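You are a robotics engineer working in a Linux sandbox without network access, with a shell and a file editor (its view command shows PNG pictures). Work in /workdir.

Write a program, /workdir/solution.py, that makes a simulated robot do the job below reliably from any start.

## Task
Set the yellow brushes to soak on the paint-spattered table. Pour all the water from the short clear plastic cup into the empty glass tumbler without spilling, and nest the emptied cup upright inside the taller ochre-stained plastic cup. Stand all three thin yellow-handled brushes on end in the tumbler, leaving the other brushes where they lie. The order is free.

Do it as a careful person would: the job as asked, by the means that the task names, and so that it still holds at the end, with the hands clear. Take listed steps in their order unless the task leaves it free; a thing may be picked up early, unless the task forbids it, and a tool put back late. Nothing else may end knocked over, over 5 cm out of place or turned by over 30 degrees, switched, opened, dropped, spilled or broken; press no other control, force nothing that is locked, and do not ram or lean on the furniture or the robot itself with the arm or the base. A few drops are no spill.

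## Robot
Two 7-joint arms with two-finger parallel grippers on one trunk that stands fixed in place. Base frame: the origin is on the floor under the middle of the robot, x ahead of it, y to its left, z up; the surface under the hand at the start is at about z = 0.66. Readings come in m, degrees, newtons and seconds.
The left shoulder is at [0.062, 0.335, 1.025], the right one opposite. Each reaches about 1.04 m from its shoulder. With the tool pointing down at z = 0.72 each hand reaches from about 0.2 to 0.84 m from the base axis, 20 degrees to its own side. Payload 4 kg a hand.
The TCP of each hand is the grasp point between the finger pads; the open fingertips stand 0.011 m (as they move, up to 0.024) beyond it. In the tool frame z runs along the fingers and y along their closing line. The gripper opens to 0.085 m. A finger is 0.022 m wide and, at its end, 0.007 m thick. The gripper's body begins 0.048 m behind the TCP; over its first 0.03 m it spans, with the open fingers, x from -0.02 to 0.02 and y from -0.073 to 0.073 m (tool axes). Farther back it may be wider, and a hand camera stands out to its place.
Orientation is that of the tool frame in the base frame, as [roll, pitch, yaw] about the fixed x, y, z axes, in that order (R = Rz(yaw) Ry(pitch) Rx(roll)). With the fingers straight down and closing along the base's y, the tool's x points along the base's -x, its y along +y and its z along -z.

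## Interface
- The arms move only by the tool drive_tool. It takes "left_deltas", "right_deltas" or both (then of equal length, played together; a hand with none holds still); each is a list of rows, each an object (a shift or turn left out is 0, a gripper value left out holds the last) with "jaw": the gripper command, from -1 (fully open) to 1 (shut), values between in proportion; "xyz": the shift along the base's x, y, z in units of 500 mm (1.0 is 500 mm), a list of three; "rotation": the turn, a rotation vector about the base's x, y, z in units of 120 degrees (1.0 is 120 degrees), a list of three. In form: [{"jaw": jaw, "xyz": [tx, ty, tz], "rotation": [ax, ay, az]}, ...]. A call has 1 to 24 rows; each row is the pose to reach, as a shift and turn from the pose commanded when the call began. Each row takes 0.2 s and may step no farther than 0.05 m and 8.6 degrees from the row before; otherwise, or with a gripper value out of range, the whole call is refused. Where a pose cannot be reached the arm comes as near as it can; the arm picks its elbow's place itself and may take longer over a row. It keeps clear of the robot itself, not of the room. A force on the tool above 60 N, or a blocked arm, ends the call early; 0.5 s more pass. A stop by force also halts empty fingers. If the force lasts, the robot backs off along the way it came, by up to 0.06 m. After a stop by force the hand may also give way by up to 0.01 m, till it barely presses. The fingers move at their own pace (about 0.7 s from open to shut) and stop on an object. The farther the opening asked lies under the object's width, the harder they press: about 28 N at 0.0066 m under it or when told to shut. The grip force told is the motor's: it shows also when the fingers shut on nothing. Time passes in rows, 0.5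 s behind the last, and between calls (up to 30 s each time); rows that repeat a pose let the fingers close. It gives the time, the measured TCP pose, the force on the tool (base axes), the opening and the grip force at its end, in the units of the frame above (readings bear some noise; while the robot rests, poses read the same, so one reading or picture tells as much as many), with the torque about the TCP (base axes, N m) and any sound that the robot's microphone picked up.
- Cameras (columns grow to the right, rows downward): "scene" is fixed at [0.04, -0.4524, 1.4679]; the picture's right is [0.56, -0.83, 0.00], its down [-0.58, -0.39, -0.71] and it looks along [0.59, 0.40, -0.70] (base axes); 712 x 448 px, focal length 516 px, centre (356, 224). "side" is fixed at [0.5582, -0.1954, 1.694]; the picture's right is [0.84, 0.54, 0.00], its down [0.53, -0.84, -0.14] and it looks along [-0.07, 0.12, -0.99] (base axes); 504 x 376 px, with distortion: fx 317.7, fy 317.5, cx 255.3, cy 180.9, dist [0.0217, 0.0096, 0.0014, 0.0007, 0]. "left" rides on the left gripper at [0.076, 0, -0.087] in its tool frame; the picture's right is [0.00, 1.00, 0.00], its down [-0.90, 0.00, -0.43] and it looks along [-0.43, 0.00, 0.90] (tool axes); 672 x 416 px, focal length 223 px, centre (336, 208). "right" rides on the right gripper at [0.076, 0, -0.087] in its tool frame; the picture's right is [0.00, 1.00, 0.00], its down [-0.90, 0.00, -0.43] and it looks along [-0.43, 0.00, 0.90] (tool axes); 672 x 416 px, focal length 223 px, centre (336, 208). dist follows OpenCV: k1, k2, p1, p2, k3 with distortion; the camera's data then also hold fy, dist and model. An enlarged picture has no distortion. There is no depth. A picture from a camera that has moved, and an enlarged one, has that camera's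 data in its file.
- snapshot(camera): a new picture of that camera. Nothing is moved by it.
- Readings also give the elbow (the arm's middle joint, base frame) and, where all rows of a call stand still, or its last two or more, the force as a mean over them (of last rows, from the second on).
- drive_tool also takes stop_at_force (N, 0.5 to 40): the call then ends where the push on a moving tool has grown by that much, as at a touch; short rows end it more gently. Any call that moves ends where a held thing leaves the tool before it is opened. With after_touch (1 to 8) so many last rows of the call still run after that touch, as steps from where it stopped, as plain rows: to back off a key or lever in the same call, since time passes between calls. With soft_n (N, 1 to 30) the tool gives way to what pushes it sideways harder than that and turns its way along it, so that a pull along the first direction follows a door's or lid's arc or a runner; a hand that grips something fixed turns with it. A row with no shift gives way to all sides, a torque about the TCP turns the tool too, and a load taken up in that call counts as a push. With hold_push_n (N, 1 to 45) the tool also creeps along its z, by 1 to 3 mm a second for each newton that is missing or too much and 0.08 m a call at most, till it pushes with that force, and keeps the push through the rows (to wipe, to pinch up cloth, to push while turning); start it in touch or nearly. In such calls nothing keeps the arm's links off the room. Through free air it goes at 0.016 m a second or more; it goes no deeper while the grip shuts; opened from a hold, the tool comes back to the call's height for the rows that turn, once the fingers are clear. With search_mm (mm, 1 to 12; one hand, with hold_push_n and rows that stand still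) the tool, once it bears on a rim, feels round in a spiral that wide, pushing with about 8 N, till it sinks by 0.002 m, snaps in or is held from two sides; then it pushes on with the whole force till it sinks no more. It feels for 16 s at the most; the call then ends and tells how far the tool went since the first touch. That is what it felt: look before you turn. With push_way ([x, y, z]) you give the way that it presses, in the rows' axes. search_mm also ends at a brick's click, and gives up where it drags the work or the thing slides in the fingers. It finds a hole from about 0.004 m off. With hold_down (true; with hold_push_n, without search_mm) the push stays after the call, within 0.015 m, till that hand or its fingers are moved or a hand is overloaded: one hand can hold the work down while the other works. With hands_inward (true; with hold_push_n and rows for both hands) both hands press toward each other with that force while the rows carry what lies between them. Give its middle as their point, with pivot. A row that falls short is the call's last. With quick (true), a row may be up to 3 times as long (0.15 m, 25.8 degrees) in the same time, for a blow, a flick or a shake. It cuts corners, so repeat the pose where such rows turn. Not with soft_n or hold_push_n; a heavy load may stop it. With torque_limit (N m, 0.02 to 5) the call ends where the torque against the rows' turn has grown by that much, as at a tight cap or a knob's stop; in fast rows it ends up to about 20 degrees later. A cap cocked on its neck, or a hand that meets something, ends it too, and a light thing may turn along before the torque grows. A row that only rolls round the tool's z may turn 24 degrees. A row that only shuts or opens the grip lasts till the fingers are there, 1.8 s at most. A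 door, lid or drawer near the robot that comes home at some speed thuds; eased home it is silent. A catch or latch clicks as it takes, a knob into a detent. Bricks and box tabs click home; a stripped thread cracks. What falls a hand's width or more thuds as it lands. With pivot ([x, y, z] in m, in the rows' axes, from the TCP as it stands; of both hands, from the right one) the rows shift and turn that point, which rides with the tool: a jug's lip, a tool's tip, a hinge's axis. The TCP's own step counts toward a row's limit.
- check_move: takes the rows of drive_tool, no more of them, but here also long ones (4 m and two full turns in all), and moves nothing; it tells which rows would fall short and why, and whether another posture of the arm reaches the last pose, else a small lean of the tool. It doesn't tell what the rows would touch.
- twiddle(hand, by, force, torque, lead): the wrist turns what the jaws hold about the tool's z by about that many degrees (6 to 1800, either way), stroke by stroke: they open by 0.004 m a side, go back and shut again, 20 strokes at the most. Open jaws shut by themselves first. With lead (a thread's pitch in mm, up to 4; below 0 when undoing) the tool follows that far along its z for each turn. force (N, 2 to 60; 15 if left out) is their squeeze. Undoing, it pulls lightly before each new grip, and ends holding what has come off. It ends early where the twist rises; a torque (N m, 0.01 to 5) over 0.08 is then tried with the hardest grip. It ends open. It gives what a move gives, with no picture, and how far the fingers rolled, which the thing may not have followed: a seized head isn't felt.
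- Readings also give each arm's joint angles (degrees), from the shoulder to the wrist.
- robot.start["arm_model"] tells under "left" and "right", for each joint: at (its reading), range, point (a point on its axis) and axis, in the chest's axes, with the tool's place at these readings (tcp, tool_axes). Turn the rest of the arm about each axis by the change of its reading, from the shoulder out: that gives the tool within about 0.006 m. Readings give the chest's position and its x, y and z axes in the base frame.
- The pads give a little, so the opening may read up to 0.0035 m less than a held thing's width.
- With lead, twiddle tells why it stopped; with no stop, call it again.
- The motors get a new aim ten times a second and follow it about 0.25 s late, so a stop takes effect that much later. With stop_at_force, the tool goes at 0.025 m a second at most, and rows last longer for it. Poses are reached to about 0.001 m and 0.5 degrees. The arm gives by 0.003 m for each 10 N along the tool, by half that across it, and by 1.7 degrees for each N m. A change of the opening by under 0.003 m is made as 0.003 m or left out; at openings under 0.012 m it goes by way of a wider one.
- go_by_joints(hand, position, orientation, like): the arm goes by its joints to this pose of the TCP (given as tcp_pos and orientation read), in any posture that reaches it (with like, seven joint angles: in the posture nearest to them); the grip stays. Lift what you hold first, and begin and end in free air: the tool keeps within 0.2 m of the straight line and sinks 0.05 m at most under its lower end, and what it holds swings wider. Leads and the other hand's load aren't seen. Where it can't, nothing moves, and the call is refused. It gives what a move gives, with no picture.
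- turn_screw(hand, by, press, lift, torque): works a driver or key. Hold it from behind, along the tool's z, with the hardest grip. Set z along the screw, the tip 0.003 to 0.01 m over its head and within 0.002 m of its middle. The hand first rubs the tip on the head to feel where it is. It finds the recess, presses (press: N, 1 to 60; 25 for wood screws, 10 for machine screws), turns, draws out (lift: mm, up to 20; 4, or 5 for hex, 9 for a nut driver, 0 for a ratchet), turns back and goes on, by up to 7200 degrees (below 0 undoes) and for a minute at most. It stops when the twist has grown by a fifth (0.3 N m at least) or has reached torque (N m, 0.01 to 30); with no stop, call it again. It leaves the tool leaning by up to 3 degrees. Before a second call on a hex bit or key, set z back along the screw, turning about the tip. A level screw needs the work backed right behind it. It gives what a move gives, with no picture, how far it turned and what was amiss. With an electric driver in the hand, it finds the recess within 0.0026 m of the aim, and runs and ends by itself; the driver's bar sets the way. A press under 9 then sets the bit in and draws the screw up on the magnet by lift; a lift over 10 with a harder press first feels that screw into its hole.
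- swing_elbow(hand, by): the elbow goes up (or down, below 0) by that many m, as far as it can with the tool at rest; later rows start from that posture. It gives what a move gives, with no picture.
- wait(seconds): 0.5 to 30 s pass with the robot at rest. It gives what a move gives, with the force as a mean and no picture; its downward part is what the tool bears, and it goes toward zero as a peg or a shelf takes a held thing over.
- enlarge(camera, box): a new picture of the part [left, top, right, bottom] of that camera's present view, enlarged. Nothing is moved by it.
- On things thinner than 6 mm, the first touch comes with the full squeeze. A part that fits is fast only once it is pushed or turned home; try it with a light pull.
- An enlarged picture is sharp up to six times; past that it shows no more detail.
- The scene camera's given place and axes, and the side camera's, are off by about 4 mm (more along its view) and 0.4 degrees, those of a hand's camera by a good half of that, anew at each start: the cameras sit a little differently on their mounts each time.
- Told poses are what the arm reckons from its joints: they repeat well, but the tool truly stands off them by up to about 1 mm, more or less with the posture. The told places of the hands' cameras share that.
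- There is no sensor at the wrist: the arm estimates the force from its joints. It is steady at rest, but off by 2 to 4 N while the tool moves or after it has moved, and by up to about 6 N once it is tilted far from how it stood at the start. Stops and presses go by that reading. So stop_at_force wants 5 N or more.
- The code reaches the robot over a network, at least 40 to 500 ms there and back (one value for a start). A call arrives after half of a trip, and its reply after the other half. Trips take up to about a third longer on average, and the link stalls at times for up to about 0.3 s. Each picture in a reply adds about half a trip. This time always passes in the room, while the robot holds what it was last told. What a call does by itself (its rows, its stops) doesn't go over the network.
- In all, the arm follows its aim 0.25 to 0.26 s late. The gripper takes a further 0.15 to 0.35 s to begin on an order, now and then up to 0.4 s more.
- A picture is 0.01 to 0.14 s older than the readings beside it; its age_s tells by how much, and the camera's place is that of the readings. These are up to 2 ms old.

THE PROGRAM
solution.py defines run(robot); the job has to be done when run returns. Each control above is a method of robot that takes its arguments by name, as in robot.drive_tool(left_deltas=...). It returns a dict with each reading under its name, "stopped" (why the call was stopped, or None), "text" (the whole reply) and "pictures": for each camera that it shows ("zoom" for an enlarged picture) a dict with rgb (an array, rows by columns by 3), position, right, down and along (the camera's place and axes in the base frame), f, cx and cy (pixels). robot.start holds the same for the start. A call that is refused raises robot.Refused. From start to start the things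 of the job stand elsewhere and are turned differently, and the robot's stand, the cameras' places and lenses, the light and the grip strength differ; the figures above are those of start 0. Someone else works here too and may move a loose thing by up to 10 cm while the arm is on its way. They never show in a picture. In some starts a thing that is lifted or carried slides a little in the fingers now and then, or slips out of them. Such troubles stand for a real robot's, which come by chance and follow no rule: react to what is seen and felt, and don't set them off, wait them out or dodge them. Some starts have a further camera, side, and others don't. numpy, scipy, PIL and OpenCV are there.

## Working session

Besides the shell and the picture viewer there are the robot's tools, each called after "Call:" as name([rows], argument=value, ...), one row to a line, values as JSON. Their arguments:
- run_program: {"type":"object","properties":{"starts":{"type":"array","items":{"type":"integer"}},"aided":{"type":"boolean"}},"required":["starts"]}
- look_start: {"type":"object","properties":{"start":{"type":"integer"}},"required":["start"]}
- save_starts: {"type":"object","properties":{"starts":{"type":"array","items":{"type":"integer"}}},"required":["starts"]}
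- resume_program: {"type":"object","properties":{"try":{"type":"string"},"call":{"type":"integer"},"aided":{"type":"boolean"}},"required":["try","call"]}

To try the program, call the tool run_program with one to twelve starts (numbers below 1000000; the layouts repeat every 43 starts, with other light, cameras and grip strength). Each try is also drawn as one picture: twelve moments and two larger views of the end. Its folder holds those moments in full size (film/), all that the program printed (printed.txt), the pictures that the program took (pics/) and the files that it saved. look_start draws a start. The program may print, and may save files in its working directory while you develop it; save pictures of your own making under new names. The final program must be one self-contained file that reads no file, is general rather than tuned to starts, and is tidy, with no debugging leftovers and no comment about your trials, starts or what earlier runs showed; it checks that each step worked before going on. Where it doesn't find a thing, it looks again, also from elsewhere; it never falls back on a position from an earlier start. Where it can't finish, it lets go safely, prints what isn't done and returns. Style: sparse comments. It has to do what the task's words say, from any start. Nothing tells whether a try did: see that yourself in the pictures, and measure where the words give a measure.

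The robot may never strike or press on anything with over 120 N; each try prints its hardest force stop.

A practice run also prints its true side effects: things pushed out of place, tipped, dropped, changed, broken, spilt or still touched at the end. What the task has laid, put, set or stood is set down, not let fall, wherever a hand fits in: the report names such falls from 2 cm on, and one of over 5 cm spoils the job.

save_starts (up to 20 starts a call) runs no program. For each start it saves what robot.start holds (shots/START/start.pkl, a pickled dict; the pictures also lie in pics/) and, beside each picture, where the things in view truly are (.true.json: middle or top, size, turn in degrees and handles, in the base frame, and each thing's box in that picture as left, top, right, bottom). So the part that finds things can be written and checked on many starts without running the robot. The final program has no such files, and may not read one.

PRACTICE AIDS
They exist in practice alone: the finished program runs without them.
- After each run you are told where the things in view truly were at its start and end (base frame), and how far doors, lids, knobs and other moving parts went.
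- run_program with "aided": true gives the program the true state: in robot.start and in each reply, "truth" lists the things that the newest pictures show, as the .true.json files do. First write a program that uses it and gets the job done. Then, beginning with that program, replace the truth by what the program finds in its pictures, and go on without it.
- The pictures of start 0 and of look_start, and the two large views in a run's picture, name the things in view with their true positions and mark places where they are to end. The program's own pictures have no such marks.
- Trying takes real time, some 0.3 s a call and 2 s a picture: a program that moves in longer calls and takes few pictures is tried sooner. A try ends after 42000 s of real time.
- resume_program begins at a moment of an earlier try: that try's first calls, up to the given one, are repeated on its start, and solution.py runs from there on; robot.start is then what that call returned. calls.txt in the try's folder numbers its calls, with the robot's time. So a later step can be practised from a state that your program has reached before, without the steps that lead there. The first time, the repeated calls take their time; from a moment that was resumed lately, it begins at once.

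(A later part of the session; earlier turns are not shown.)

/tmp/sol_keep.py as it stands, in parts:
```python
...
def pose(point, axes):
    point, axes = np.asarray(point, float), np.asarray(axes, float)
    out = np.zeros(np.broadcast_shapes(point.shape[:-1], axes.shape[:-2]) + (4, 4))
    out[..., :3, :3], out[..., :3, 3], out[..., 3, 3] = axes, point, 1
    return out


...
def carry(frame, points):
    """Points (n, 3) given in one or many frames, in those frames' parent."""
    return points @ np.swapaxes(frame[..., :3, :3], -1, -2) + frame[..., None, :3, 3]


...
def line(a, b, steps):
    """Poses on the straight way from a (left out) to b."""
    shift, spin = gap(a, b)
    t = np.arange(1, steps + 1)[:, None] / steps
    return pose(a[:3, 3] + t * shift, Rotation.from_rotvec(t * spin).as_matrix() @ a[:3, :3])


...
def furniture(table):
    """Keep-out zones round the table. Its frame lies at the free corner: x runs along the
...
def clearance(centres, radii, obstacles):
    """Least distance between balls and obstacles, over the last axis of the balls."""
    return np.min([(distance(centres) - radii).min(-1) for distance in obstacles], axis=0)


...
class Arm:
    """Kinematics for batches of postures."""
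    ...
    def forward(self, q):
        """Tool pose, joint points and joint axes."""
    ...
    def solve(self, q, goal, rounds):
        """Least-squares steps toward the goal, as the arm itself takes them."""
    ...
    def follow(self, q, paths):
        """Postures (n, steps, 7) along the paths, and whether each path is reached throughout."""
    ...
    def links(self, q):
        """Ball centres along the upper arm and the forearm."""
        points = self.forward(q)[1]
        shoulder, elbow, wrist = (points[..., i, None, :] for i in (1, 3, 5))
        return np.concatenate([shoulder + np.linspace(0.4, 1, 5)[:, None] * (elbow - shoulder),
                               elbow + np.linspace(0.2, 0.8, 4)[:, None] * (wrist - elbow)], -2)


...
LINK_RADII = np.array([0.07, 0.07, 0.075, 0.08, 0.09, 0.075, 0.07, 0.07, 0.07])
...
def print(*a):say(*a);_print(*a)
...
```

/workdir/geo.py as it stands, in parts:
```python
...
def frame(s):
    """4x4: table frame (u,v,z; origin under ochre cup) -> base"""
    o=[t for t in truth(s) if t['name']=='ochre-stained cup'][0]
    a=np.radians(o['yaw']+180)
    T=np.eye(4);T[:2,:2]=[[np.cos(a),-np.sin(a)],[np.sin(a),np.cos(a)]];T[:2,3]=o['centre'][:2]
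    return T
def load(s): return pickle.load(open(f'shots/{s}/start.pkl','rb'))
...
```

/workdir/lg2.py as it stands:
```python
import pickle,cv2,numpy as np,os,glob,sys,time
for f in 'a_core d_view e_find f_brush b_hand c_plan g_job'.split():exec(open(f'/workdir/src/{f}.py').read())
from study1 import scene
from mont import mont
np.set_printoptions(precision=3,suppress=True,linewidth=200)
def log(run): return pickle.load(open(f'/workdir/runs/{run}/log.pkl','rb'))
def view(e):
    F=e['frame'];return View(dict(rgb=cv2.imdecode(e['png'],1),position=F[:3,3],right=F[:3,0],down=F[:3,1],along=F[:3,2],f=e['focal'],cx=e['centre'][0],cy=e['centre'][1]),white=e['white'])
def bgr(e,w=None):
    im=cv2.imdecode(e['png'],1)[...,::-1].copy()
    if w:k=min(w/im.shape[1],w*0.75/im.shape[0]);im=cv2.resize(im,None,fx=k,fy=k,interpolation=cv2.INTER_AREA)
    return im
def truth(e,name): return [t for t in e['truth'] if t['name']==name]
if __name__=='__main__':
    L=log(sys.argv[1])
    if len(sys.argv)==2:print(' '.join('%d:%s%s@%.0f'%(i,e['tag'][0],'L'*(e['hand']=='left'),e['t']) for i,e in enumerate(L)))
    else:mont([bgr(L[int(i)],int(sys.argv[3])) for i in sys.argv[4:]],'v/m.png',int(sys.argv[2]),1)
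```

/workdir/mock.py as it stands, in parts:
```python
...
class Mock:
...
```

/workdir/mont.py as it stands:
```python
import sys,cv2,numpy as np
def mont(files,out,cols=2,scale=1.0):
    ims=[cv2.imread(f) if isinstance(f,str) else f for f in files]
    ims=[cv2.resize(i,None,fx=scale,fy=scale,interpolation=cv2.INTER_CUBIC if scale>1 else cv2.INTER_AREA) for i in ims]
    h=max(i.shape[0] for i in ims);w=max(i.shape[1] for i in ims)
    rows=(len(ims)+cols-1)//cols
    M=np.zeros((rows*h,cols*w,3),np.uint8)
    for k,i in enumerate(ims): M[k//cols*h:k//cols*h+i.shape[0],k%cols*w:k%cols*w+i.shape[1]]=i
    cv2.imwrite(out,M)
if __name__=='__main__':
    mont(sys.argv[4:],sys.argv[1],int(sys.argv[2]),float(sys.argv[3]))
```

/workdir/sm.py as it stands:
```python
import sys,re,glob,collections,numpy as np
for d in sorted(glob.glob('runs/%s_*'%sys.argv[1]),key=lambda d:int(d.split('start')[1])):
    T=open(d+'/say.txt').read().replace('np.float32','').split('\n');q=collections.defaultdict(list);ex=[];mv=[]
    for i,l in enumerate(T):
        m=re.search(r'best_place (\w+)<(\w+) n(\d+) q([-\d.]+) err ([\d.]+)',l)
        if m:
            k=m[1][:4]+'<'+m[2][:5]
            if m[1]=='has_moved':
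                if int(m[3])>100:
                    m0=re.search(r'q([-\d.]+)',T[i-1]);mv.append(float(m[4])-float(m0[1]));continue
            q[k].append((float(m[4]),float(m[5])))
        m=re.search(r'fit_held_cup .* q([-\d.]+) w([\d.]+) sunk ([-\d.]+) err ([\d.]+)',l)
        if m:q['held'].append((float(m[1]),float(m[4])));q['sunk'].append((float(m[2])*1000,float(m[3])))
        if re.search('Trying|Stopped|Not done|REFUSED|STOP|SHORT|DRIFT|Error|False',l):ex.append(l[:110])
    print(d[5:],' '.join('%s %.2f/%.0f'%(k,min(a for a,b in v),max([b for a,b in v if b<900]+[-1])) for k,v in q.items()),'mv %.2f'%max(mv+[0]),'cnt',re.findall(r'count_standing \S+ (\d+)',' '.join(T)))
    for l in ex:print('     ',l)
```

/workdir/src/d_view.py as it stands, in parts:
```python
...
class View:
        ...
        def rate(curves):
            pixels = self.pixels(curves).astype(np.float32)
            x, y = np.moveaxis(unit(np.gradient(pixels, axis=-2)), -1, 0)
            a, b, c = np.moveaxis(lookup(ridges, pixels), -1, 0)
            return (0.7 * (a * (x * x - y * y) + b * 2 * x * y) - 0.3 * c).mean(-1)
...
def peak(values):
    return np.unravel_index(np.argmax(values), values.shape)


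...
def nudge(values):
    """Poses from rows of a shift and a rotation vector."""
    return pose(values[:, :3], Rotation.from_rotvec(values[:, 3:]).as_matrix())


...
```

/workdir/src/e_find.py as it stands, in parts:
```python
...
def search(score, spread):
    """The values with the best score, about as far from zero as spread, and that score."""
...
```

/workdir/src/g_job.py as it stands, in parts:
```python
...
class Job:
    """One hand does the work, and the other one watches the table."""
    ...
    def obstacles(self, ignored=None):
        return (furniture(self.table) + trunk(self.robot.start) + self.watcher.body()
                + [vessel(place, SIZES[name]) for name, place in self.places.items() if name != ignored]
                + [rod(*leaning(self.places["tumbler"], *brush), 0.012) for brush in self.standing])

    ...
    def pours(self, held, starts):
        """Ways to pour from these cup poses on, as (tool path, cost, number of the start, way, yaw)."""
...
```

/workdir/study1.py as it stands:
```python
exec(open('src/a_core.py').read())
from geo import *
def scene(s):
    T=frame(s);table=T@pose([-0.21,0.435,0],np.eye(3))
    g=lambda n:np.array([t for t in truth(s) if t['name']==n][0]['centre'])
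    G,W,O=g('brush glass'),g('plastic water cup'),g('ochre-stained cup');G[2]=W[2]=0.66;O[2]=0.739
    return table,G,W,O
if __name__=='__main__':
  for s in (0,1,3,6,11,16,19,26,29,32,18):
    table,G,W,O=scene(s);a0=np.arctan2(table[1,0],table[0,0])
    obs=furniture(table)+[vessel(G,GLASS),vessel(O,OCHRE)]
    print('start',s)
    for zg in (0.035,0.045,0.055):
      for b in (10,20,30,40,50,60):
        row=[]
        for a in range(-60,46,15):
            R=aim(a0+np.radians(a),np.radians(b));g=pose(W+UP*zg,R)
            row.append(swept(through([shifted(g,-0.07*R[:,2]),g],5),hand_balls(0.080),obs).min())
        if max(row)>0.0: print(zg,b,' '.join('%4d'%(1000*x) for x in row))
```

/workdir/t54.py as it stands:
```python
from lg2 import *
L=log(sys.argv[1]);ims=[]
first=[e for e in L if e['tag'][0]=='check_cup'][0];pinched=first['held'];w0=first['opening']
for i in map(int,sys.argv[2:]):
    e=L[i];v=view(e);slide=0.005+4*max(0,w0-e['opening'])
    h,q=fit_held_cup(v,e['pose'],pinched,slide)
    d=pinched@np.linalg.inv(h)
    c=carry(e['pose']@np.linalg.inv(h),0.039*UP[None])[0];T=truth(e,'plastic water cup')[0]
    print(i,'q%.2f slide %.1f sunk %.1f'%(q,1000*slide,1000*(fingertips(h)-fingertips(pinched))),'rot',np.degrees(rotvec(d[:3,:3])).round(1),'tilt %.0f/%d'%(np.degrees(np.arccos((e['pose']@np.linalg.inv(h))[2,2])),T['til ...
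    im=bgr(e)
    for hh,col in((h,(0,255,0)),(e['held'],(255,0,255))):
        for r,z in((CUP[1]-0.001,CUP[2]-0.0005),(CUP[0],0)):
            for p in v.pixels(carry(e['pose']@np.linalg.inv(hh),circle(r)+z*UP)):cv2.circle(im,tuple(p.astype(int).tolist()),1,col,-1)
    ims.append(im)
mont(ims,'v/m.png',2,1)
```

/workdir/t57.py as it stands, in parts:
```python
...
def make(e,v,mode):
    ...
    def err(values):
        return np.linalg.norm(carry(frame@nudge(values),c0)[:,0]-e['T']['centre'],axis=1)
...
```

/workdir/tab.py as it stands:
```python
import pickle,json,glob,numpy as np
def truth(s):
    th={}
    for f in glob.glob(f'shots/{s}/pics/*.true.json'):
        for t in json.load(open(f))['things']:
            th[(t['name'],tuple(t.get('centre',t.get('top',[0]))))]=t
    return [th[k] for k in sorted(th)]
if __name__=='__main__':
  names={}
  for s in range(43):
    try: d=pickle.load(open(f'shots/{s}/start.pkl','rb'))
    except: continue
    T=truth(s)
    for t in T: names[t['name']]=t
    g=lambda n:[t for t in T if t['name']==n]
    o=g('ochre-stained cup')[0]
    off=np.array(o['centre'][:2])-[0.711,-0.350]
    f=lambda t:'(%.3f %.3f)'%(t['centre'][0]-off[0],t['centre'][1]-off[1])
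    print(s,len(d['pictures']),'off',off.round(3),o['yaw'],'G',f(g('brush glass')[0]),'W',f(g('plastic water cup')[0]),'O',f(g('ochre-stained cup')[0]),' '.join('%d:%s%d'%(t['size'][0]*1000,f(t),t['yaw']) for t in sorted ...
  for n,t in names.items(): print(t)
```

```bash
cd /workdir && python sm.py 042 | cut -c1-230; sed -n '8,75p' runs/042_start179/say.txt | grep -v "has_moved" | cut -c1-170; ls runs/042_start179 runs/042_start179/film; grep -n -B6 -A3 "blocked" runs/042_start179/calls.txt | cut -c1-260
```

```text
042_start150 loca<prepa 0.59/3 loca<pick_ 0.59/3 pick<empty 0.38/1 has_<pick_ 0.82/5 held 0.55/2 sunk 8.40/1 has_<bring 0.80/5 has_<nest 0.58/2 sees<empty 0.64/6 has_<surve 0.68/3 has_<stand 0.40/5 mv 0.04 cnt ['4']
      310 REFUSED go_by_joints it found no way there; nothing moved
042_start173 loca<prepa 0.51/2 loca<pick_ 0.51/2 pick<empty 0.45/3 has_<pick_ 1.21/1 held 0.55/2 sunk 5.50/3 has_<bring 1.19/1 has_<nest 0.45/5 sees<empty 0.64/3 has_<surve 0.83/1 has_<stand 0.82/2 mv 0.00 cnt ['3']
      151 REFUSED go_by_joints it found no way there; nothing moved
      151 REFUSED go_by_joints it found no way there; nothing moved
      357 REFUSED go_by_joints it found no way there; nothing moved
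042_start175 loca<prepa 0.58/1 loca<pick_ 0.58/0 pick<empty 0.56/1 has_<pick_ 1.14/1 held 0.56/2 sunk 8.40/1 has_<bring 1.17/1 has_<nest 0.52/0 sees<empty 0.62/2 has_<surve 0.86/3 has_<stand 0.85/3 mv 0.00 cnt ['3']
042_start177 loca<prepa 0.53/2 loca<pick_ 0.53/1 pick<empty 0.40/3 has_<pick_ 1.25/2 held 0.56/3 sunk 7.90/0 has_<bring 1.18/2 has_<nest 0.40/7 sees<empty 0.64/2 has_<surve 0.79/2 has_<stand 0.52/3 mv 0.03 cnt ['2', '3']
      249 REFUSED go_by_joints it found no way there; nothing moved
      258 REFUSED go_by_joints it found no way there; nothing moved
042_start179 loca<prepa 0.63/3 loca<pick_ 0.61/2 pick<empty 0.54/3 has_<pick_ 0.94/1 held 0.44/3 sunk 7.50/4 has_<bring 0.14/10 has_<nest 0.54/5 sees<empty 0.64/2 has_<surve 0.94/2 has_<stand 0.98/1 mv 0.33 cnt ['3']
      136 STOP go_by_joints stopped (right hand): the arm was blocked (upper arm on something outside); the commande
      168 Trying again: stopped (right hand): the arm was blocked (upper arm on something outside); the commanded po
      181 REFUSED check ['pick_cup'] right hand would fall short: row 14 (row 14: joint 7 at its end (1 is at the sh
      209 Trying again: no way for the arm from here
042_start181 loca<prepa 0.58/2 loca<pick_ 0.58/1 pick<empty 0.42/2 has_<pick_ 1.17/1 held 0.54/2 sunk 8.40/-1 has_<bring 1.09/1 has_<nest 0.56/4 sees<empty 0.64/6 has_<surve 0.80/6 has_<stand 0.81/6 mv 0.00 cnt ['4']
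      270 STOP drive_tool stopped in row 7 (right hand): the held thing left the tool; the commanded pose is now the
      277 Trying again: stopped in row 7 (right hand): the held thing left the tool; the commanded pose is now the m
042_start183 loca<prepa 0.51/2 loca<pick_ 0.51/0 pick<empty 0.48/0 has_<pick_ 1.27/1 held 0.59/2 sunk 8.40/-0 has_<bring 1.19/1 has_<nest 0.47/3 sees<empty 0.65/2 has_<surve 0.90/1 has_<stand 0.93/1 mv 0.00 cnt ['4']
      293 confirm 0.192 0.125 False
      295 Trying again: a brush isn't where it was
042_start185 loca<prepa 0.58/3 loca<pick_ 0.61/0 pick<empty 0.51/1 has_<pick_ 1.12/1 held 0.57/2 sunk 8.80/1 has_<bring 1.11/1 has_<nest 0.51/2 sees<empty 0.63/3 has_<surve 0.78/2 has_<stand 0.74/2 mv 0.00 cnt ['3']
      27 DRIFT 0.0007999999999999674
      248 confirm 0.167 0.125 False
      250 Trying again: a brush isn't where it was
042_start187 loca<prepa 0.62/1 loca<pick_ 0.61/0 pick<empty 0.57/1 has_<pick_ 0.98/2 held 0.50/3 sunk 8.80/-0 has_<bring 0.88/2 has_<nest 0.54/1 sees<empty 0.64/4 has_<surve 0.69/2 has_<stand 0.69/3 mv 0.00 cnt ['3']
      226 confirm 0.259 0.170 False
      228 Trying again: a brush isn't where it was
      336 REFUSED go_by_joints it found no way there; nothing moved
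042_start189 loca<prepa 0.60/2 loca<pick_ 0.60/1 pick<empty 0.48/2 has_<pick_ 1.07/1 held 0.52/2 sunk 8.40/-0 has_<bring 1.10/1 has_<nest 0.52/3 sees<empty 0.64/4 has_<surve 0.83/1 has_<stand 0.88/3 mv 0.00 cnt ['4']
042_start191 loca<prepa 0.60/2 loca<pick_ 0.60/1 pick<empty 0.58/2 has_<pick_ 1.22/0 held 0.54/2 sunk 8.40/1 has_<bring 1.13/0 has_<nest 0.53/1 sees<empty 0.64/2 has_<surve 0.78/1 has_<stand 0.80/7 mv 0.00 cnt ['3']
042_start193 loca<prepa 0.48/2 loca<pick_ 0.60/1 pick<empty 0.42/3 has_<pick_ 0.83/3 held 0.46/11 sunk 6.00/12 has_<bring 0.83/2 has_<nest 0.56/3 sees<empty 0.65/2 has_<surve 0.76/2 has_<stand 0.55/3 mv 0.00 cnt ['4']
      308 STOP drive_tool stopped in row 5 (left hand): the held thing left the tool; the commanded pose is now the 
      315 Trying again: stopped in row 5 (left hand): the held thing left the tool; the commanded pose is now the me
84 begin right ['viewpoints'] 10 cost 0.00 (min 0.00) [52, 10, 38, 130, -67, 19, -100] 0.1s
84 best_place locate<prepare n19979 q1.09 err 0.6
86 begin right ['viewpoints'] 10 cost 0.00 (min 0.00) [52, 10, 38, 130, -67, 19, -100] 0.1s
86 best_place locate<pick_cup n19976 q0.62 err 1.6
96 begin right ['pick_cup'] 530 cost -1.19 (min -1.19) [42, 43, 6, 107, -110, -21, -101] 1.9s
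96 best_place pick_cup<empty_and_nest n25 q0.61 err 1.5
99 best_place pick_cup<empty_and_nest n25 q0.55 err 1.7
103 fit_held_cup check_cup<pick_cup q0.63 w0.0085 sunk 1.1 err 0.7
105 fit_held_cup check_cup<pick_cup q0.61 w0.0082 sunk 1.4 err 0.9
108 fit_held_cup check_cup<pick_cup q0.59 w0.0082 sunk 1.6 err 1.4
119 fit_held_cup check_cup<bring_cup_over q0.57 w0.0082 sunk 1.4 err 1.1
122 fit_held_cup check_cup<pour q0.57 w0.0082 sunk 0.8 err 0.7
126 fit_held_cup check_cup<pour q0.59 w0.0075 sunk 1.7 err 1.0
129 fit_held_cup check_cup<pour q0.61 w0.0075 sunk 1.7 err 0.9
132 fit_held_cup check_cup<pour q0.58 w0.0075 sunk 1.9 err 1.1
135 fit_held_cup check_cup<pour q0.55 w0.0075 sunk 1.5 err 1.7
136 STOP go_by_joints stopped (right hand): the arm was blocked (upper arm on something outside); the commanded pose is now the measured one
168 Trying again: stopped (right hand): the arm was blocked (upper arm on something outside); the commanded pose is now the measured one
171 begin right ['viewpoints'] 10 cost 0.00 (min 0.00) [14, 11, 5, 129, -70, 20, -119] 0.1s
171 best_place locate<pick_cup n19976 q0.62 err 1.4
181 REFUSED check ['pick_cup'] right hand would fall short: row 14 (row 14: joint 7 at its end (1 is at the shoulder); short by 0.01 m and 1.0 degrees; another posture of
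184 begin right ['pick_cup'] 525 cost -1.26 (min -1.26) [42, 43, 7, 106, -114, -20, -97] 2.2s
184 best_place pick_cup<empty_and_nest n25 q0.64 err 1.9
187 best_place pick_cup<empty_and_nest n25 q0.56 err 1.9
191 fit_held_cup check_cup<pick_cup q0.61 w0.0085 sunk 1.6 err 0.9
193 fit_held_cup check_cup<pick_cup q0.61 w0.0085 sunk 1.6 err 0.5
196 fit_held_cup check_cup<pick_cup q0.59 w0.0075 sunk 3.6 err 1.9
209 Trying again: no way for the arm from here
212 begin right ['viewpoints'] 12 cost 0.00 (min 0.00) [60, 20, 3, 115, -128, -43, -140] 0.2s
212 best_place locate<pick_cup n19976 q0.61 err 2.4
222 begin right ['pick_cup'] 510 cost -0.52 (min -1.15) [39, 44, 4, 104, -112, -22, -97] 2.2s
222 best_place pick_cup<empty_and_nest n25 q0.63 err 2.3
225 best_place pick_cup<empty_and_nest n25 q0.54 err 2.6
229 fit_held_cup check_cup<pick_cup q0.61 w0.0088 sunk 0.9 err 0.7
231 fit_held_cup check_cup<pick_cup q0.62 w0.0088 sunk 1.0 err 0.6
235 fit_held_cup check_cup<pick_cup q0.61 w0.0088 sunk 1.2 err 0.5
245 fit_held_cup check_cup<bring_cup_over q0.60 w0.0088 sunk 0.8 err 0.5
249 fit_held_cup check_cup<pour q0.59 w0.0088 sunk 0.9 err 0.3
252 fit_held_cup check_cup<pour q0.58 w0.0088 sunk 1.0 err 0.5
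256 fit_held_cup check_cup<pour q0.59 w0.0088 sunk 1.4 err 1.6
259 fit_held_cup check_cup<pour q0.59 w0.0088 sunk 1.7 err 1.0
262 fit_held_cup check_cup<pour q0.57 w0.0088 sunk 1.4 err 0.9
264 fit_held_cup check_cup<pour q0.56 w0.0088 sunk 0.7 err 1.7
267 fit_held_cup check_cup<pour q0.54 w0.0088 sunk 0.6 err 2.3
270 fit_held_cup check_cup<pour q0.44 w0.0088 sunk 0.2 err 2.8
286 fit_held_cup check_cup<nest q0.59 w0.0085 sunk 1.3 err 0.3
300 begin right ['nest'] 13 cost -1.70 (min -1.98) [48, 37, 1, 115, -94, -58, -121] 2.9s
300 fit_held_cup check_cup<nest q0.54 w0.0082 sunk 1.6 err 0.7
304 fit_held_cup check_cup<nest q0.56 w0.0082 sunk 2.9 err 1.2
306 fit_held_cup check_cup<nest q0.56 w0.0082 sunk 3.7 err 1.7
runs/042_start179:
calls.txt
film
film.png
log.pkl
pics
printed.txt
say.txt
solution.py

runs/042_start179/film:
00_0s.png
01_25s.png
02_64s.png
03_84s.png
04_108s.png
05_135s.png
06_171s.png
07_217s.png
08_270s.png
09_316s.png
10_417s.png
11_504s.png
```

```bash
cd /workdir && grep -E "has_moved|^1[0-9][0-9] " runs/042_start179/say.txt | grep -E "bring|STOP|pick_cup " | cut -c1-120 | head -30; python lg2.py 042_start179; grep -nE " 1(3[0-9]|4[0-2])(\.[0-9]+)? ?s" runs/042_start179/calls.txt | cut -c1-300 | head -20; echo; grep -E "held|has_moved<(bring|stand)" runs/042_start193/say.txt | cut -c1-120
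```

```text
96 best_place has_moved<pick_cup n25 q1.29 err 1.1
96 best_place has_moved<pick_cup n11408 q1.29 err 1.1
99 best_place has_moved<pick_cup n25 q1.28 err 1.4
99 best_place has_moved<pick_cup n11408 q1.28 err 1.4
103 fit_held_cup check_cup<pick_cup q0.63 w0.0085 sunk 1.1 err 0.7
105 fit_held_cup check_cup<pick_cup q0.61 w0.0082 sunk 1.4 err 0.9
108 fit_held_cup check_cup<pick_cup q0.59 w0.0082 sunk 1.6 err 1.4
119 fit_held_cup check_cup<bring_cup_over q0.57 w0.0082 sunk 1.4 err 1.1
119 best_place has_moved<bring_cup_over n25 q0.14 err 1.9
119 best_place has_moved<bring_cup_over n12321 q0.47 err 22.5
136 STOP go_by_joints stopped (right hand): the arm was blocked (upper arm on something outside); the commanded pose is 
171 best_place locate<pick_cup n19976 q0.62 err 1.4
184 best_place has_moved<pick_cup n25 q0.94 err 1.1
184 best_place has_moved<pick_cup n11492 q0.94 err 1.1
187 best_place has_moved<pick_cup n25 q0.96 err 1.1
187 best_place has_moved<pick_cup n11492 q0.96 err 1.1
191 fit_held_cup check_cup<pick_cup q0.61 w0.0085 sunk 1.6 err 0.9
193 fit_held_cup check_cup<pick_cup q0.61 w0.0085 sunk 1.6 err 0.5
196 fit_held_cup check_cup<pick_cup q0.59 w0.0075 sunk 3.6 err 1.9
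222 best_place has_moved<pick_cup n25 q0.94 err 1.3
222 best_place has_moved<pick_cup n11600 q0.94 err 1.3
225 best_place has_moved<pick_cup n25 q0.96 err 1.1
225 best_place has_moved<pick_cup n11600 q0.96 err 1.1
245 best_place has_moved<bring_cup_over n25 q0.18 err 10.1
245 best_place has_moved<bring_cup_over n12321 q0.48 err 24.0
0:settle_camerasL@0 1:settle_cameras@35 2:settle_cameras@47 3:settle_cameras@57 4:locate@69 5:locate@82 6:locateL@82 7:locate@84 8:locateL@84 9:locate@86 10:locateL@86 11:pick_cup@96 12:has_movedL@96 13:pick_cup@99 14:has_movedL@99 15:check_cup@103 16:check_cup@105 17:check_cup@108 18:check_cup@119 19:has_movedL@119 20:check_cup@122 21:check_cup@126 22:check_cup@129 23:check_cup@132 24:check_cup@135 25:locate@171 26:locateL@171 27:pick_cup@184 28:has_movedL@184 29:pick_cup@187 30:has_movedL@187 31:check_cup@191 32:check_cup@193 33:check_cup@196 34:locate@212 35:locateL@212 36:pick_cup@222 37:has_movedL@222 38:pick_cup@225 39:has_movedL@225 40:check_cup@229 41:check_cup@231 42:check_cup@235 43:check_cup@245 44:has_movedL@245 45:check_cup@249 46:check_cup@252 47:check_cup@256 48:check_cup@259 49:check_cup@262 50:check_cup@264 51:check_cup@267 52:check_cup@270 53:check_cup@286 54:check_cup@300 55:has_moved@300 56:has_movedL@300 57:check_cup@304 58:check_cup@306 59:sees_nested@320 60:has_movedL@324 61:surveyL@324 62:survey@324 63:confirm_brush@354 64:confirm_brush@357 65:has_movedL@378 66:has_movedL@394 67:surveyL@394 68:survey@394 69:confirm_brush@414 70:confirm_brush@417 71:has_movedL@432 72:has_movedL@446 73:surveyL@446 74:survey@446 75:confirm_brush@458 76:confirm_brush@460 77:has_movedL@476 78:has_movedL@490 79:surveyL@490 80:survey@490 81:sees_standing@504 82:sees_standingL@504
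80:80 130.6 s go_by_joints
81:81 132.1 s go_by_joints
82:82 132.2 s enlarge
83:83 133.5 s go_by_joints
84:84 134.7 s go_by_joints
85:85 134.8 s enlarge
86:86 136.2 s go_by_joints
87:87 137.4 s go_by_joints
88:88 138.6 s go_by_joints
89:89 140.1 s go_by_joints
90:90 141.7 s go_by_joints

99 fit_held_cup check_cup<pick_cup q0.65 w0.0087 sunk -0.6 err 0.5
102 fit_held_cup check_cup<pick_cup q0.54 w0.0063 sunk 9.5 err 2.2
105 fit_held_cup check_cup<pick_cup q0.60 w0.0063 sunk 9.3 err 3.5
118 fit_held_cup check_cup<bring_cup_over q0.49 w0.0060 sunk 9.8 err 5.4
118 best_place has_moved<bring_cup_over n25 q0.83 err 2.3
118 best_place has_moved<bring_cup_over n12321 q0.83 err 2.3
122 fit_held_cup check_cup<pour q0.46 w0.0060 sunk 11.0 err 3.9
126 fit_held_cup check_cup<pour q0.49 w0.0060 sunk 10.5 err 1.3
130 fit_held_cup check_cup<pour q0.53 w0.0060 sunk 6.0 err 2.6
133 fit_held_cup check_cup<pour q0.50 w0.0060 sunk 9.2 err 3.0
137 fit_held_cup check_cup<pour q0.50 w0.0060 sunk 8.4 err 1.8
140 fit_held_cup check_cup<pour q0.50 w0.0060 sunk 9.9 err 3.8
143 fit_held_cup check_cup<pour q0.52 w0.0060 sunk 6.7 err 6.5
147 fit_held_cup check_cup<pour q0.53 w0.0060 sunk 7.5 err 8.2
166 fit_held_cup check_cup<nest q0.49 w0.0060 sunk 11.6 err 5.2
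180 fit_held_cup check_cup<nest q0.48 w0.0060 sunk 8.9 err 10.8
185 fit_held_cup check_cup<nest q0.49 w0.0060 sunk 8.4 err 10.4
188 fit_held_cup check_cup<nest q0.50 w0.0060 sunk 7.1 err 2.8
258 best_place has_moved<stand_brush n25 q0.55 err 2.8
258 best_place has_moved<stand_brush n12321 q0.55 err 2.8
308 STOP drive_tool stopped in row 5 (left hand): the held thing left the tool; the commanded pose is now the measured o
315 Trying again: stopped in row 5 (left hand): the held thing left the tool; the commanded pose is now the measured one
374 best_place has_moved<stand_brush n25 q0.82 err 2.3
374 best_place has_moved<stand_brush n12321 q0.82 err 2.3
455 best_place has_moved<stand_brush n25 q0.55 err 1.8
455 best_place has_moved<stand_brush n12321 q0.55 err 1.8
```

View /workdir/runs/042_start179/film/05_135s.png

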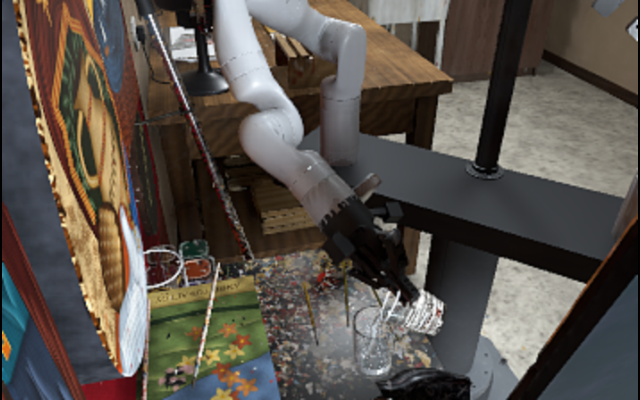

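```bash
cd /workdir && cat > t69.py <<'EOF'
from lg2 import *
L=log('042_start179');S=pickle.load(open(glob.glob('shots/7/start.pkl')[0],'rb'))
arm=Arm(S,'right');T=L[24]['table'];I=np.linalg.inv(T);print(T[:2,3])
q=np.radians([42,43,6,107,-110,-21,-101]);prev=arm.forward(q)[0]
for i in (13,15,16,17,18,20,21,22,23,24):
    for p in line(prev,L[i]['pose'],5):q=arm.solve(q,p,3)
    prev=L[i]['pose'];P=carry(I,arm.forward(q)[1][[1,3,5]])
    d=np.array([f(arm.links(q))-LINK_RADII for f in furniture(T)]);print(i,np.degrees(q).round(),P.round(3).tolist(),peak(-d),d.min().round(3))
import geo
seen={}
for n in range(33):
    try:Tn=scene(n)[0]
    except Exception:continue
    for t in geo.truth(n):
        c=carry(np.linalg.inv(Tn),np.array([t['centre']]))[0]
        if c[0]<0.05 and c[2]>0.75:seen[t['name']]=(c.round(3),t['size'],t['yaw'],t.get('tilt'))
for k,v in seen.items():print(k,*v)
EOF
python t69.py; sed -i 's/slide=0.005+4\*max(0,w0-e\[.opening.\])/slide=max(0,w0-e["opening"])/' t54.py; python lg2.py 042_start193 | cut -c1-900
```

```text
[ 0.221 -0.157]
13 [  42.   47.    9.  105. -107.  -18. -104.] [[-0.236, -0.014, 1.025], [0.074, -0.031, 1.309], [0.216, -0.08, 1.033]] (np.int64(4), np.int64(8)) 0.264
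15 [  41.   53.   12.  101. -104.  -14. -107.] [[-0.236, -0.014, 1.025], [0.102, -0.037, 1.275], [0.231, -0.101, 0.995]] (np.int64(4), np.int64(8)) 0.222
16 [  39.   50.    8.  101. -107.  -17. -102.] [[-0.236, -0.014, 1.025], [0.086, -0.048, 1.293], [0.229, -0.102, 1.019]] (np.int64(4), np.int64(8)) 0.237
17 [  35.   40.   -4.  100. -120.  -31.  -86.] [[-0.237, -0.014, 1.025], [0.027, -0.063, 1.349], [0.23, -0.07, 1.109]] (np.int64(12), np.int64(0)) 0.259
18 [  51.   44.   -7.   92. -126.  -44.  -94.] [[-0.235, -0.014, 1.025], [0.053, 0.018, 1.329], [0.264, 0.087, 1.106]] (np.int64(12), np.int64(0)) 0.287
20 [  44.   38.   -9.  100. -126.  -28.  -97.] [[-0.236, -0.014, 1.025], [0.024, -0.019, 1.355], [0.231, 0.031, 1.123]] (np.int64(12), np.int64(0)) 0.277
21 [  40.   38.   -2.  108. -121.   -5. -105.] [[-0.236, -0.014, 1.025], [0.021, -0.035, 1.357], [0.196, -0.031, 1.096]] (np.int64(12), np.int64(0)) 0.271
22 [  10.   44.  -31.  109. -118.   -2.  -96.] [[-0.239, -0.013, 1.025], [-0.002, -0.178, 1.331], [0.18, -0.113, 1.084]] (np.int64(12), np.int64(4)) 0.166
23 [  -2.   49.  -34.  112. -114.   13.  -94.] [[-0.24, -0.013, 1.025], [-0.024, -0.242, 1.304], [0.144, -0.172, 1.047]] (np.int64(12), np.int64(4)) 0.096
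24 [ -14.   59.  -42.  112. -101.   21.  -98.] [[-0.24, -0.012, 1.025], [-0.06, -0.32, 1.248], [0.115, -0.227, 1.004]] (np.int64(12), np.int64(4)) -0.007
waterfall panel [-0.01  -0.458  1.274] [0.394, 0.609, 0.03] -135.0 90
round painted panel [-0.161 -0.465  0.82 ] [0.26, 0.29, 0.016] -135.0 90
0:settle_cameras@0 1:settle_camerasL@27 2:settle_camerasL@38 3:settle_camerasL@48 4:locateL@62 5:locateL@70 6:locate@70 7:locateL@73 8:locate@73 9:locateL@77 10:locate@77 11:pick_cupL@91 12:has_moved@91 13:pick_cupL@94 14:has_moved@94 15:check_cupL@99 16:check_cupL@102 17:check_cupL@105 18:check_cupL@118 19:has_moved@118 20:check_cupL@122 21:check_cupL@126 22:check_cupL@130 23:check_cupL@133 24:check_cupL@137 25:check_cupL@140 26:check_cupL@143 27:check_cupL@147 28:check_cupL@166 29:check_cupL@180 30:has_movedL@180 31:has_moved@180 32:check_cupL@185 33:check_cupL@188 34:sees_nestedL@198 35:has_moved@200 36:survey@200 37:surveyL@200 38:confirm_brushL@230 39:confirm_brushL@232 40:has_moved@258 41:has_moved@279 42:survey@279 43:surveyL@279 44:confirm_brushL@301 45:confirm_brushL@304 46:has_moved@323 47:survey@323 48:surveyL@323 49:confirm_brushL@343 50:confirm_brushL@346 51:has_moved@374 52
```

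```bash
cd /workdir && cat > t70.py <<'EOF'
from lg2 import *
import mock
L=log('042_start179');m=mock.Mock(7,globals());j=Job(m);hand=j.hand;arm=hand.arm
T=j.table=L[17]['table'];I=np.linalg.inv(T)
q=np.radians([42,43,6,107,-110,-21,-101]);prev=arm.forward(q)[0]
for i in (13,15,16,17):
    for p in line(prev,L[i]['pose'],5):q=arm.solve(q,p,3)
    prev=L[i]['pose']
j.places=L[17]['places'];j.held=L[18]['held'];hand.q=q;hand.pose=prev;j.watcher.body=lambda:[]
O=list(j.pours(j.held,[hand.pose@np.linalg.inv(j.held)]));P=np.array([o[0] for o in O]);c=np.array([o[1] for o in O])+hand.rate(np.tile(q,(len(O),1)),P,j.obstacles(),0.04)
Q,_=arm.follow(np.tile(q,(len(O),1)),P)
for k in np.argsort(c)[:14]:
    print(k,'c%.2f'%c[k],'d%.3f'%np.abs(P[k,4]-L[18]['pose']).max(),np.degrees(O[k][3:]).round(),'free',clearance(arm.links(Q[k]),LINK_RADII,j.obstacles()).min().round(3),'q6',np.degrees(Q[k,4:,5]).round(),'q1',np.degrees(Q[k,4:,0]).round())
print([ (1000*np.abs(L[i]['held']-L[i-1]['held']).max()).round(1) for i in range(19,25)])
EOF
python t70.py; python t54.py 042_start193 17 18 27 29 32 33
```

```text
37 c0.28 d0.003 [285. 450.] free 0.031 q6 [-44. -29.  -5.  21.  41.  58.  72.  84.  94.] q1 [51. 44. 41. 40. 31. 20. 12.  4. -1.]
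6 c0.46 d1.696 [120. 225.] free 0.041 q6 [71. 65. 57. 55. 57. 64. 72. 82. 93.] q1 [12. 22. 34. 47. 59. 68. 75. 78. 79.]
32 c0.68 d0.498 [270. 420.] free 0.025 q6 [-68. -51. -29.  -6.  17.  38.  57.  73.  85.] q1 [53. 47. 41. 35. 29. 20. 11.  3. -3.]
26 c0.99 d0.862 [255. 390.] free 0.029 q6 [-94. -73. -48. -25.  -1.  22.  46.  67.  83.] q1 [50. 46. 42. 36. 29. 20. 11.  3. -3.]
5 c1.44 d1.490 [120. 210.] free 0.002 q6 [59. 52. 43. 41. 43. 50. 58. 68. 79.] q1 [11. 22. 36. 51. 65. 76. 82. 86. 87.]
7 c1.59 d1.854 [120. 240.] free 0.041 q6 [ 82.  77.  70.  69.  72.  78.  86.  97. 108.] q1 [13. 22. 33. 44. 54. 62. 68. 71. 71.]
3 cinf d1.490 [105. 210.] free 0.041 q6 [ 57.  55.  53.  57.  66.  77.  90. 105. 122.] q1 [ 9. 21. 34. 47. 56. 63. 66. 67. 64.]
2 cinf d1.251 [105. 195.] free 0.041 q6 [ 48.  44.  41.  45.  54.  65.  78.  91. 104.] q1 [13. 27. 42. 56. 66. 73. 76. 76. 75.]
8 cinf d1.490 [135. 210.] free -0.117 q6 [61. 49. 33. 23. 19. 20. 25. 33. 42.] q1 [ 12.  22.  34.  52.  71.  86.  97. 104. 107.]
9 cinf d1.696 [135. 225.] free -0.07 q6 [72. 61. 47. 38. 34. 34. 38. 45. 54.] q1 [12. 21. 32. 47. 64. 79. 89. 96. 99.]
10 cinf d1.854 [135. 240.] free -0.016 q6 [83. 73. 60. 52. 48. 49. 54. 60. 69.] q1 [13. 21. 31. 44. 58. 71. 80. 87. 90.]
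11 cinf d1.696 [150. 225.] free -0.11 q6 [72. 57. 38. 21.  9.  2.  2.  7. 19.] q1 [ 12.  19.  28.  42.  62.  81.  96. 106. 114.]
12 cinf d1.854 [150. 240.] free -0.12 q6 [84. 69. 51. 36. 25. 18. 17. 20. 28.] q1 [ 13.  19.  28.  41.  59.  78.  92. 102. 108.]
13 cinf d1.854 [150. 300.] free 0.042 q6 [-119. -113.  -94.  -84.  -78.  -78.  -80.  -85.  -93.] q1 [25. 29. 35. 43. 53. 61. 69. 75. 78.]
[np.float64(0.0), np.float64(0.0), np.float64(0.0), np.float64(86.0), np.float64(0.0), np.float64(0.0)]
17 q0.60 slide 2.4 sunk 9.3 rot [-4.7 -0.9  0.1] tilt 4/5 [-3.1  1.7  1.7]
18 q0.49 slide 2.7 sunk 9.8 rot [-8.3 -0.3  0. ] tilt 3/5 [1.5 5.2 3.6]
27 q0.53 slide 2.7 sunk 7.5 rot [-9.  -1.8  0.1] tilt 112/111 [-5.9 -5.7  6.4]
29 q0.48 slide 2.7 sunk 8.9 rot [-10.9  -1.2   0. ] tilt 33/35 [-10.6  -2.    0.1]
32 q0.49 slide 2.7 sunk 8.4 rot [-11.   -1.3   0.1] tilt 30/32 [-10.2  -1.9   1. ]
33 q0.50 slide 2.7 sunk 7.1 rot [-11.8  -2.    0. ] tilt 26/28 [-11.5  -1.3   2.1]
```

View /workdir/v/m.png

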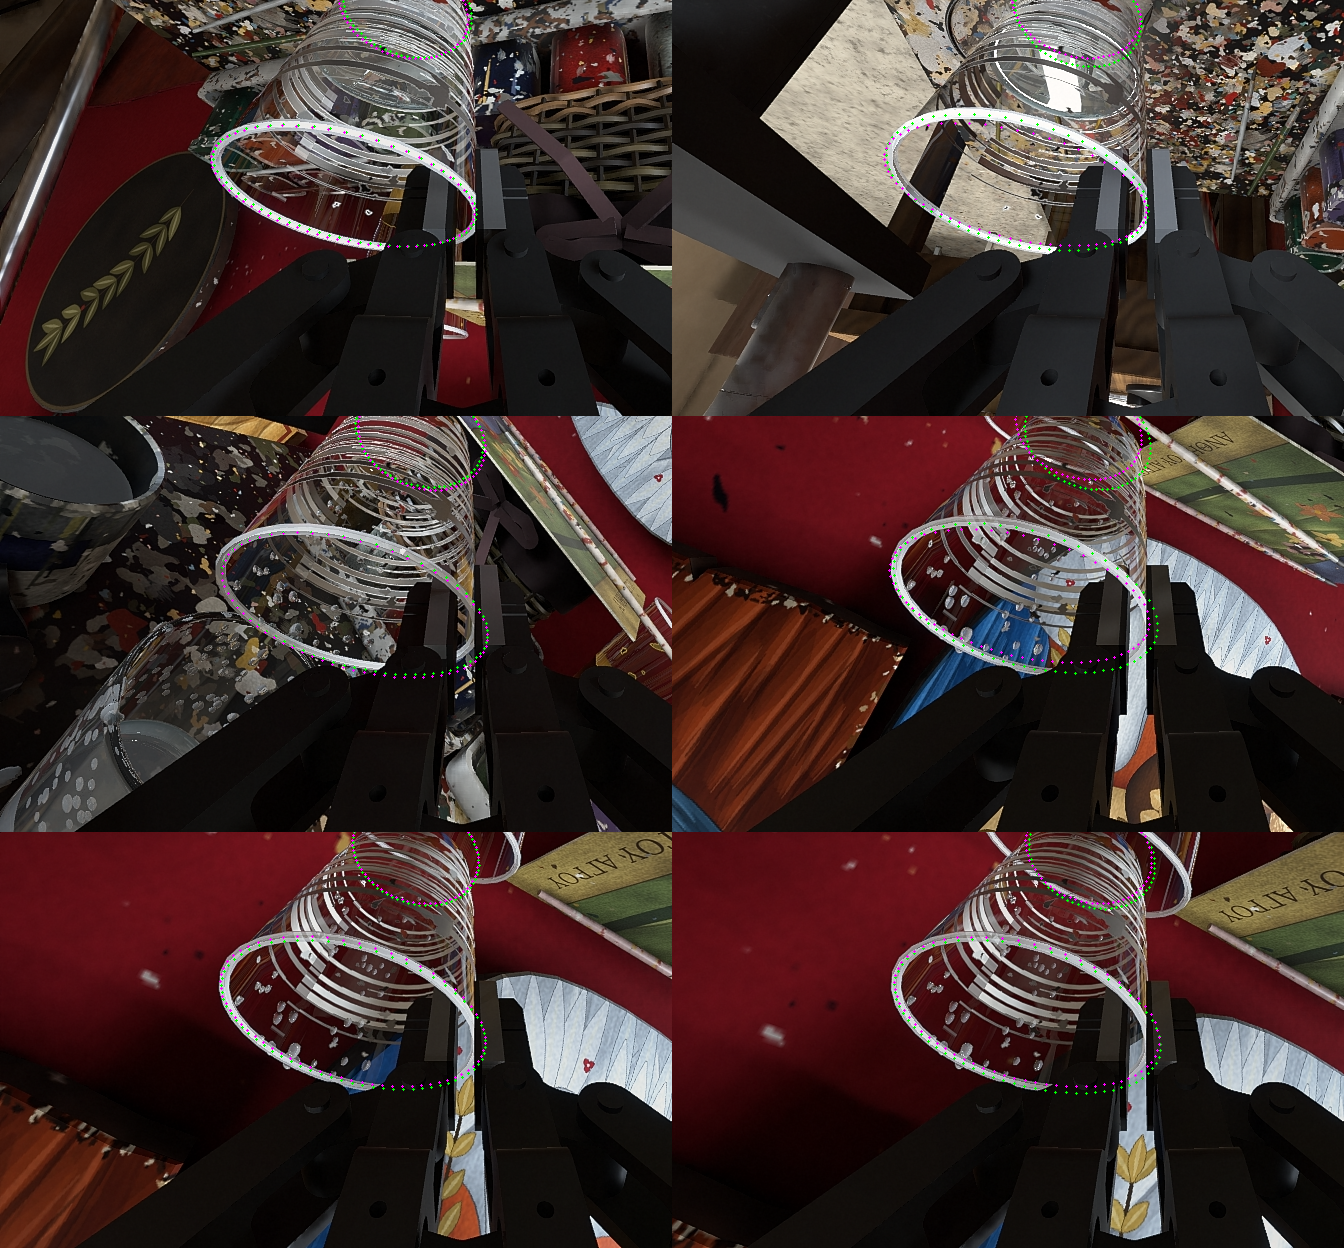

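```bash
cd /workdir && cat >> t70.py <<'EOF'
def smin(q):
    tool, points, axes = arm.forward(q)
    J = np.concatenate([np.cross(axes, tool[..., None, :3, 3] - points), axes], -1)
    return np.linalg.svd(J,compute_uv=False)[...,-1]
for k in np.argsort(c)[:6]:print(k,smin(Q[k]).round(2))
EOF
python t70.py | tail -6
cat > t71.py <<'EOF'
from t57 import *
wide=np.array([0.003,0.006,0.008,0.2,0.06,0.1])
def fit(e,p):
    v=view(e);e=dict(e,pinched=p,w0=0.0087,T=truth(e,'plastic water cup')[0]);_,err,frame,rate=make(e,v,{});lean=np.sign(p[1,3]);a=(np.arange(64)*360/64*lean)%360;m=(a>=330)|(a<=225)
    best=(-9,)
    for x0 in ([0,0,0,0,0,0],[0,0,-0.009,0,0,0],[0,0,-0.009,-0.15*lean,0,0],[0,0,-0.009,0.15*lean,0,0]):
        s=lambda z:rate(carry(frame@nudge(z+x0),rim))[:,m].mean(1)-0.001*((z/wide)**2).sum(1)-(err(z+x0)>0.004)
        x,q=search(s,wide*0.6)
        if q>best[0]:best=(q,x+x0,1000*err((x+x0)[None])[0],lean)
    return best
L=log('042_start193')
for i in (15,16,17,18,20,23,26,27,28,29,32,33):
    q,d,er,lean=fit(L[i],L[15]['held']);print(i,lean,L[i]['opening'],(1000*d[:3]).round(1),np.degrees(d[3:]).round(1),'q%.2f e%.1f'%(q,er))
EOF
python t71.py
```

```text
37 [0.13 0.14 0.14 0.15 0.16 0.12 0.06 0.08 0.13 0.16 0.19 0.21 0.21]
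6 [0.04 0.04 0.12 0.18 0.17 0.17 0.18 0.18 0.17 0.16 0.15 0.14 0.12]
32 [0.14 0.16 0.16 0.16 0.15 0.16 0.15 0.1  0.1  0.13 0.16 0.18 0.2 ]
26 [0.16 0.16 0.15 0.12 0.08 0.13 0.16 0.16 0.13 0.13 0.15 0.17 0.19]
5 [0.05 0.02 0.09 0.16 0.18 0.18 0.19 0.19 0.19 0.18 0.17 0.16 0.14]
7 [0.03 0.06 0.15 0.18 0.15 0.15 0.16 0.16 0.15 0.14 0.13 0.11 0.08]
15 1.0 0.0087 [-2.3  1.5  0.4] [-0.5 -0.9  4.4] q0.67 e2.0
16 1.0 0.0063 [ -3.8  -3.6 -10.2] [-5.6 -0.2  3.1] q0.65 e1.9
17 1.0 0.0063 [-3.4 -2.2 -9.9] [-5.7 -0.8  4.1] q0.68 e1.3
18 1.0 0.006 [ -4.   -2.3 -11. ] [-8.7  0.7  4.8] q0.61 e3.7
20 1.0 0.006 [ -3.6  -3.8 -10.8] [-9.9 -0.5  2.2] q0.60 e2.6
23 1.0 0.006 [ -4.1  -3.1 -11.9] [-10.2   0.1   6.1] q0.65 e0.8
26 1.0 0.006 [ -4.3  -3.7 -11.8] [-10.5   0.2   5.1] q0.65 e0.8
27 1.0 0.006 [ -4.3  -4.4 -11.9] [-10.2  -0.    3.1] q0.65 e1.2
28 1.0 0.006 [ -4.   -4.1 -11.2] [-8.9 -0.4 -0. ] q0.61 e3.6
29 1.0 0.006 [ -5.2  -3.7 -12.9] [-13.3   0.1   5.6] q0.63 e2.4
32 1.0 0.006 [ -5.2  -4.4 -12.3] [-13.5  -0.1   6. ] q0.64 e2.5
33 1.0 0.006 [ -5.5  -4.3 -12.3] [-13.5  -0.1   5.9] q0.63 e2.4
```

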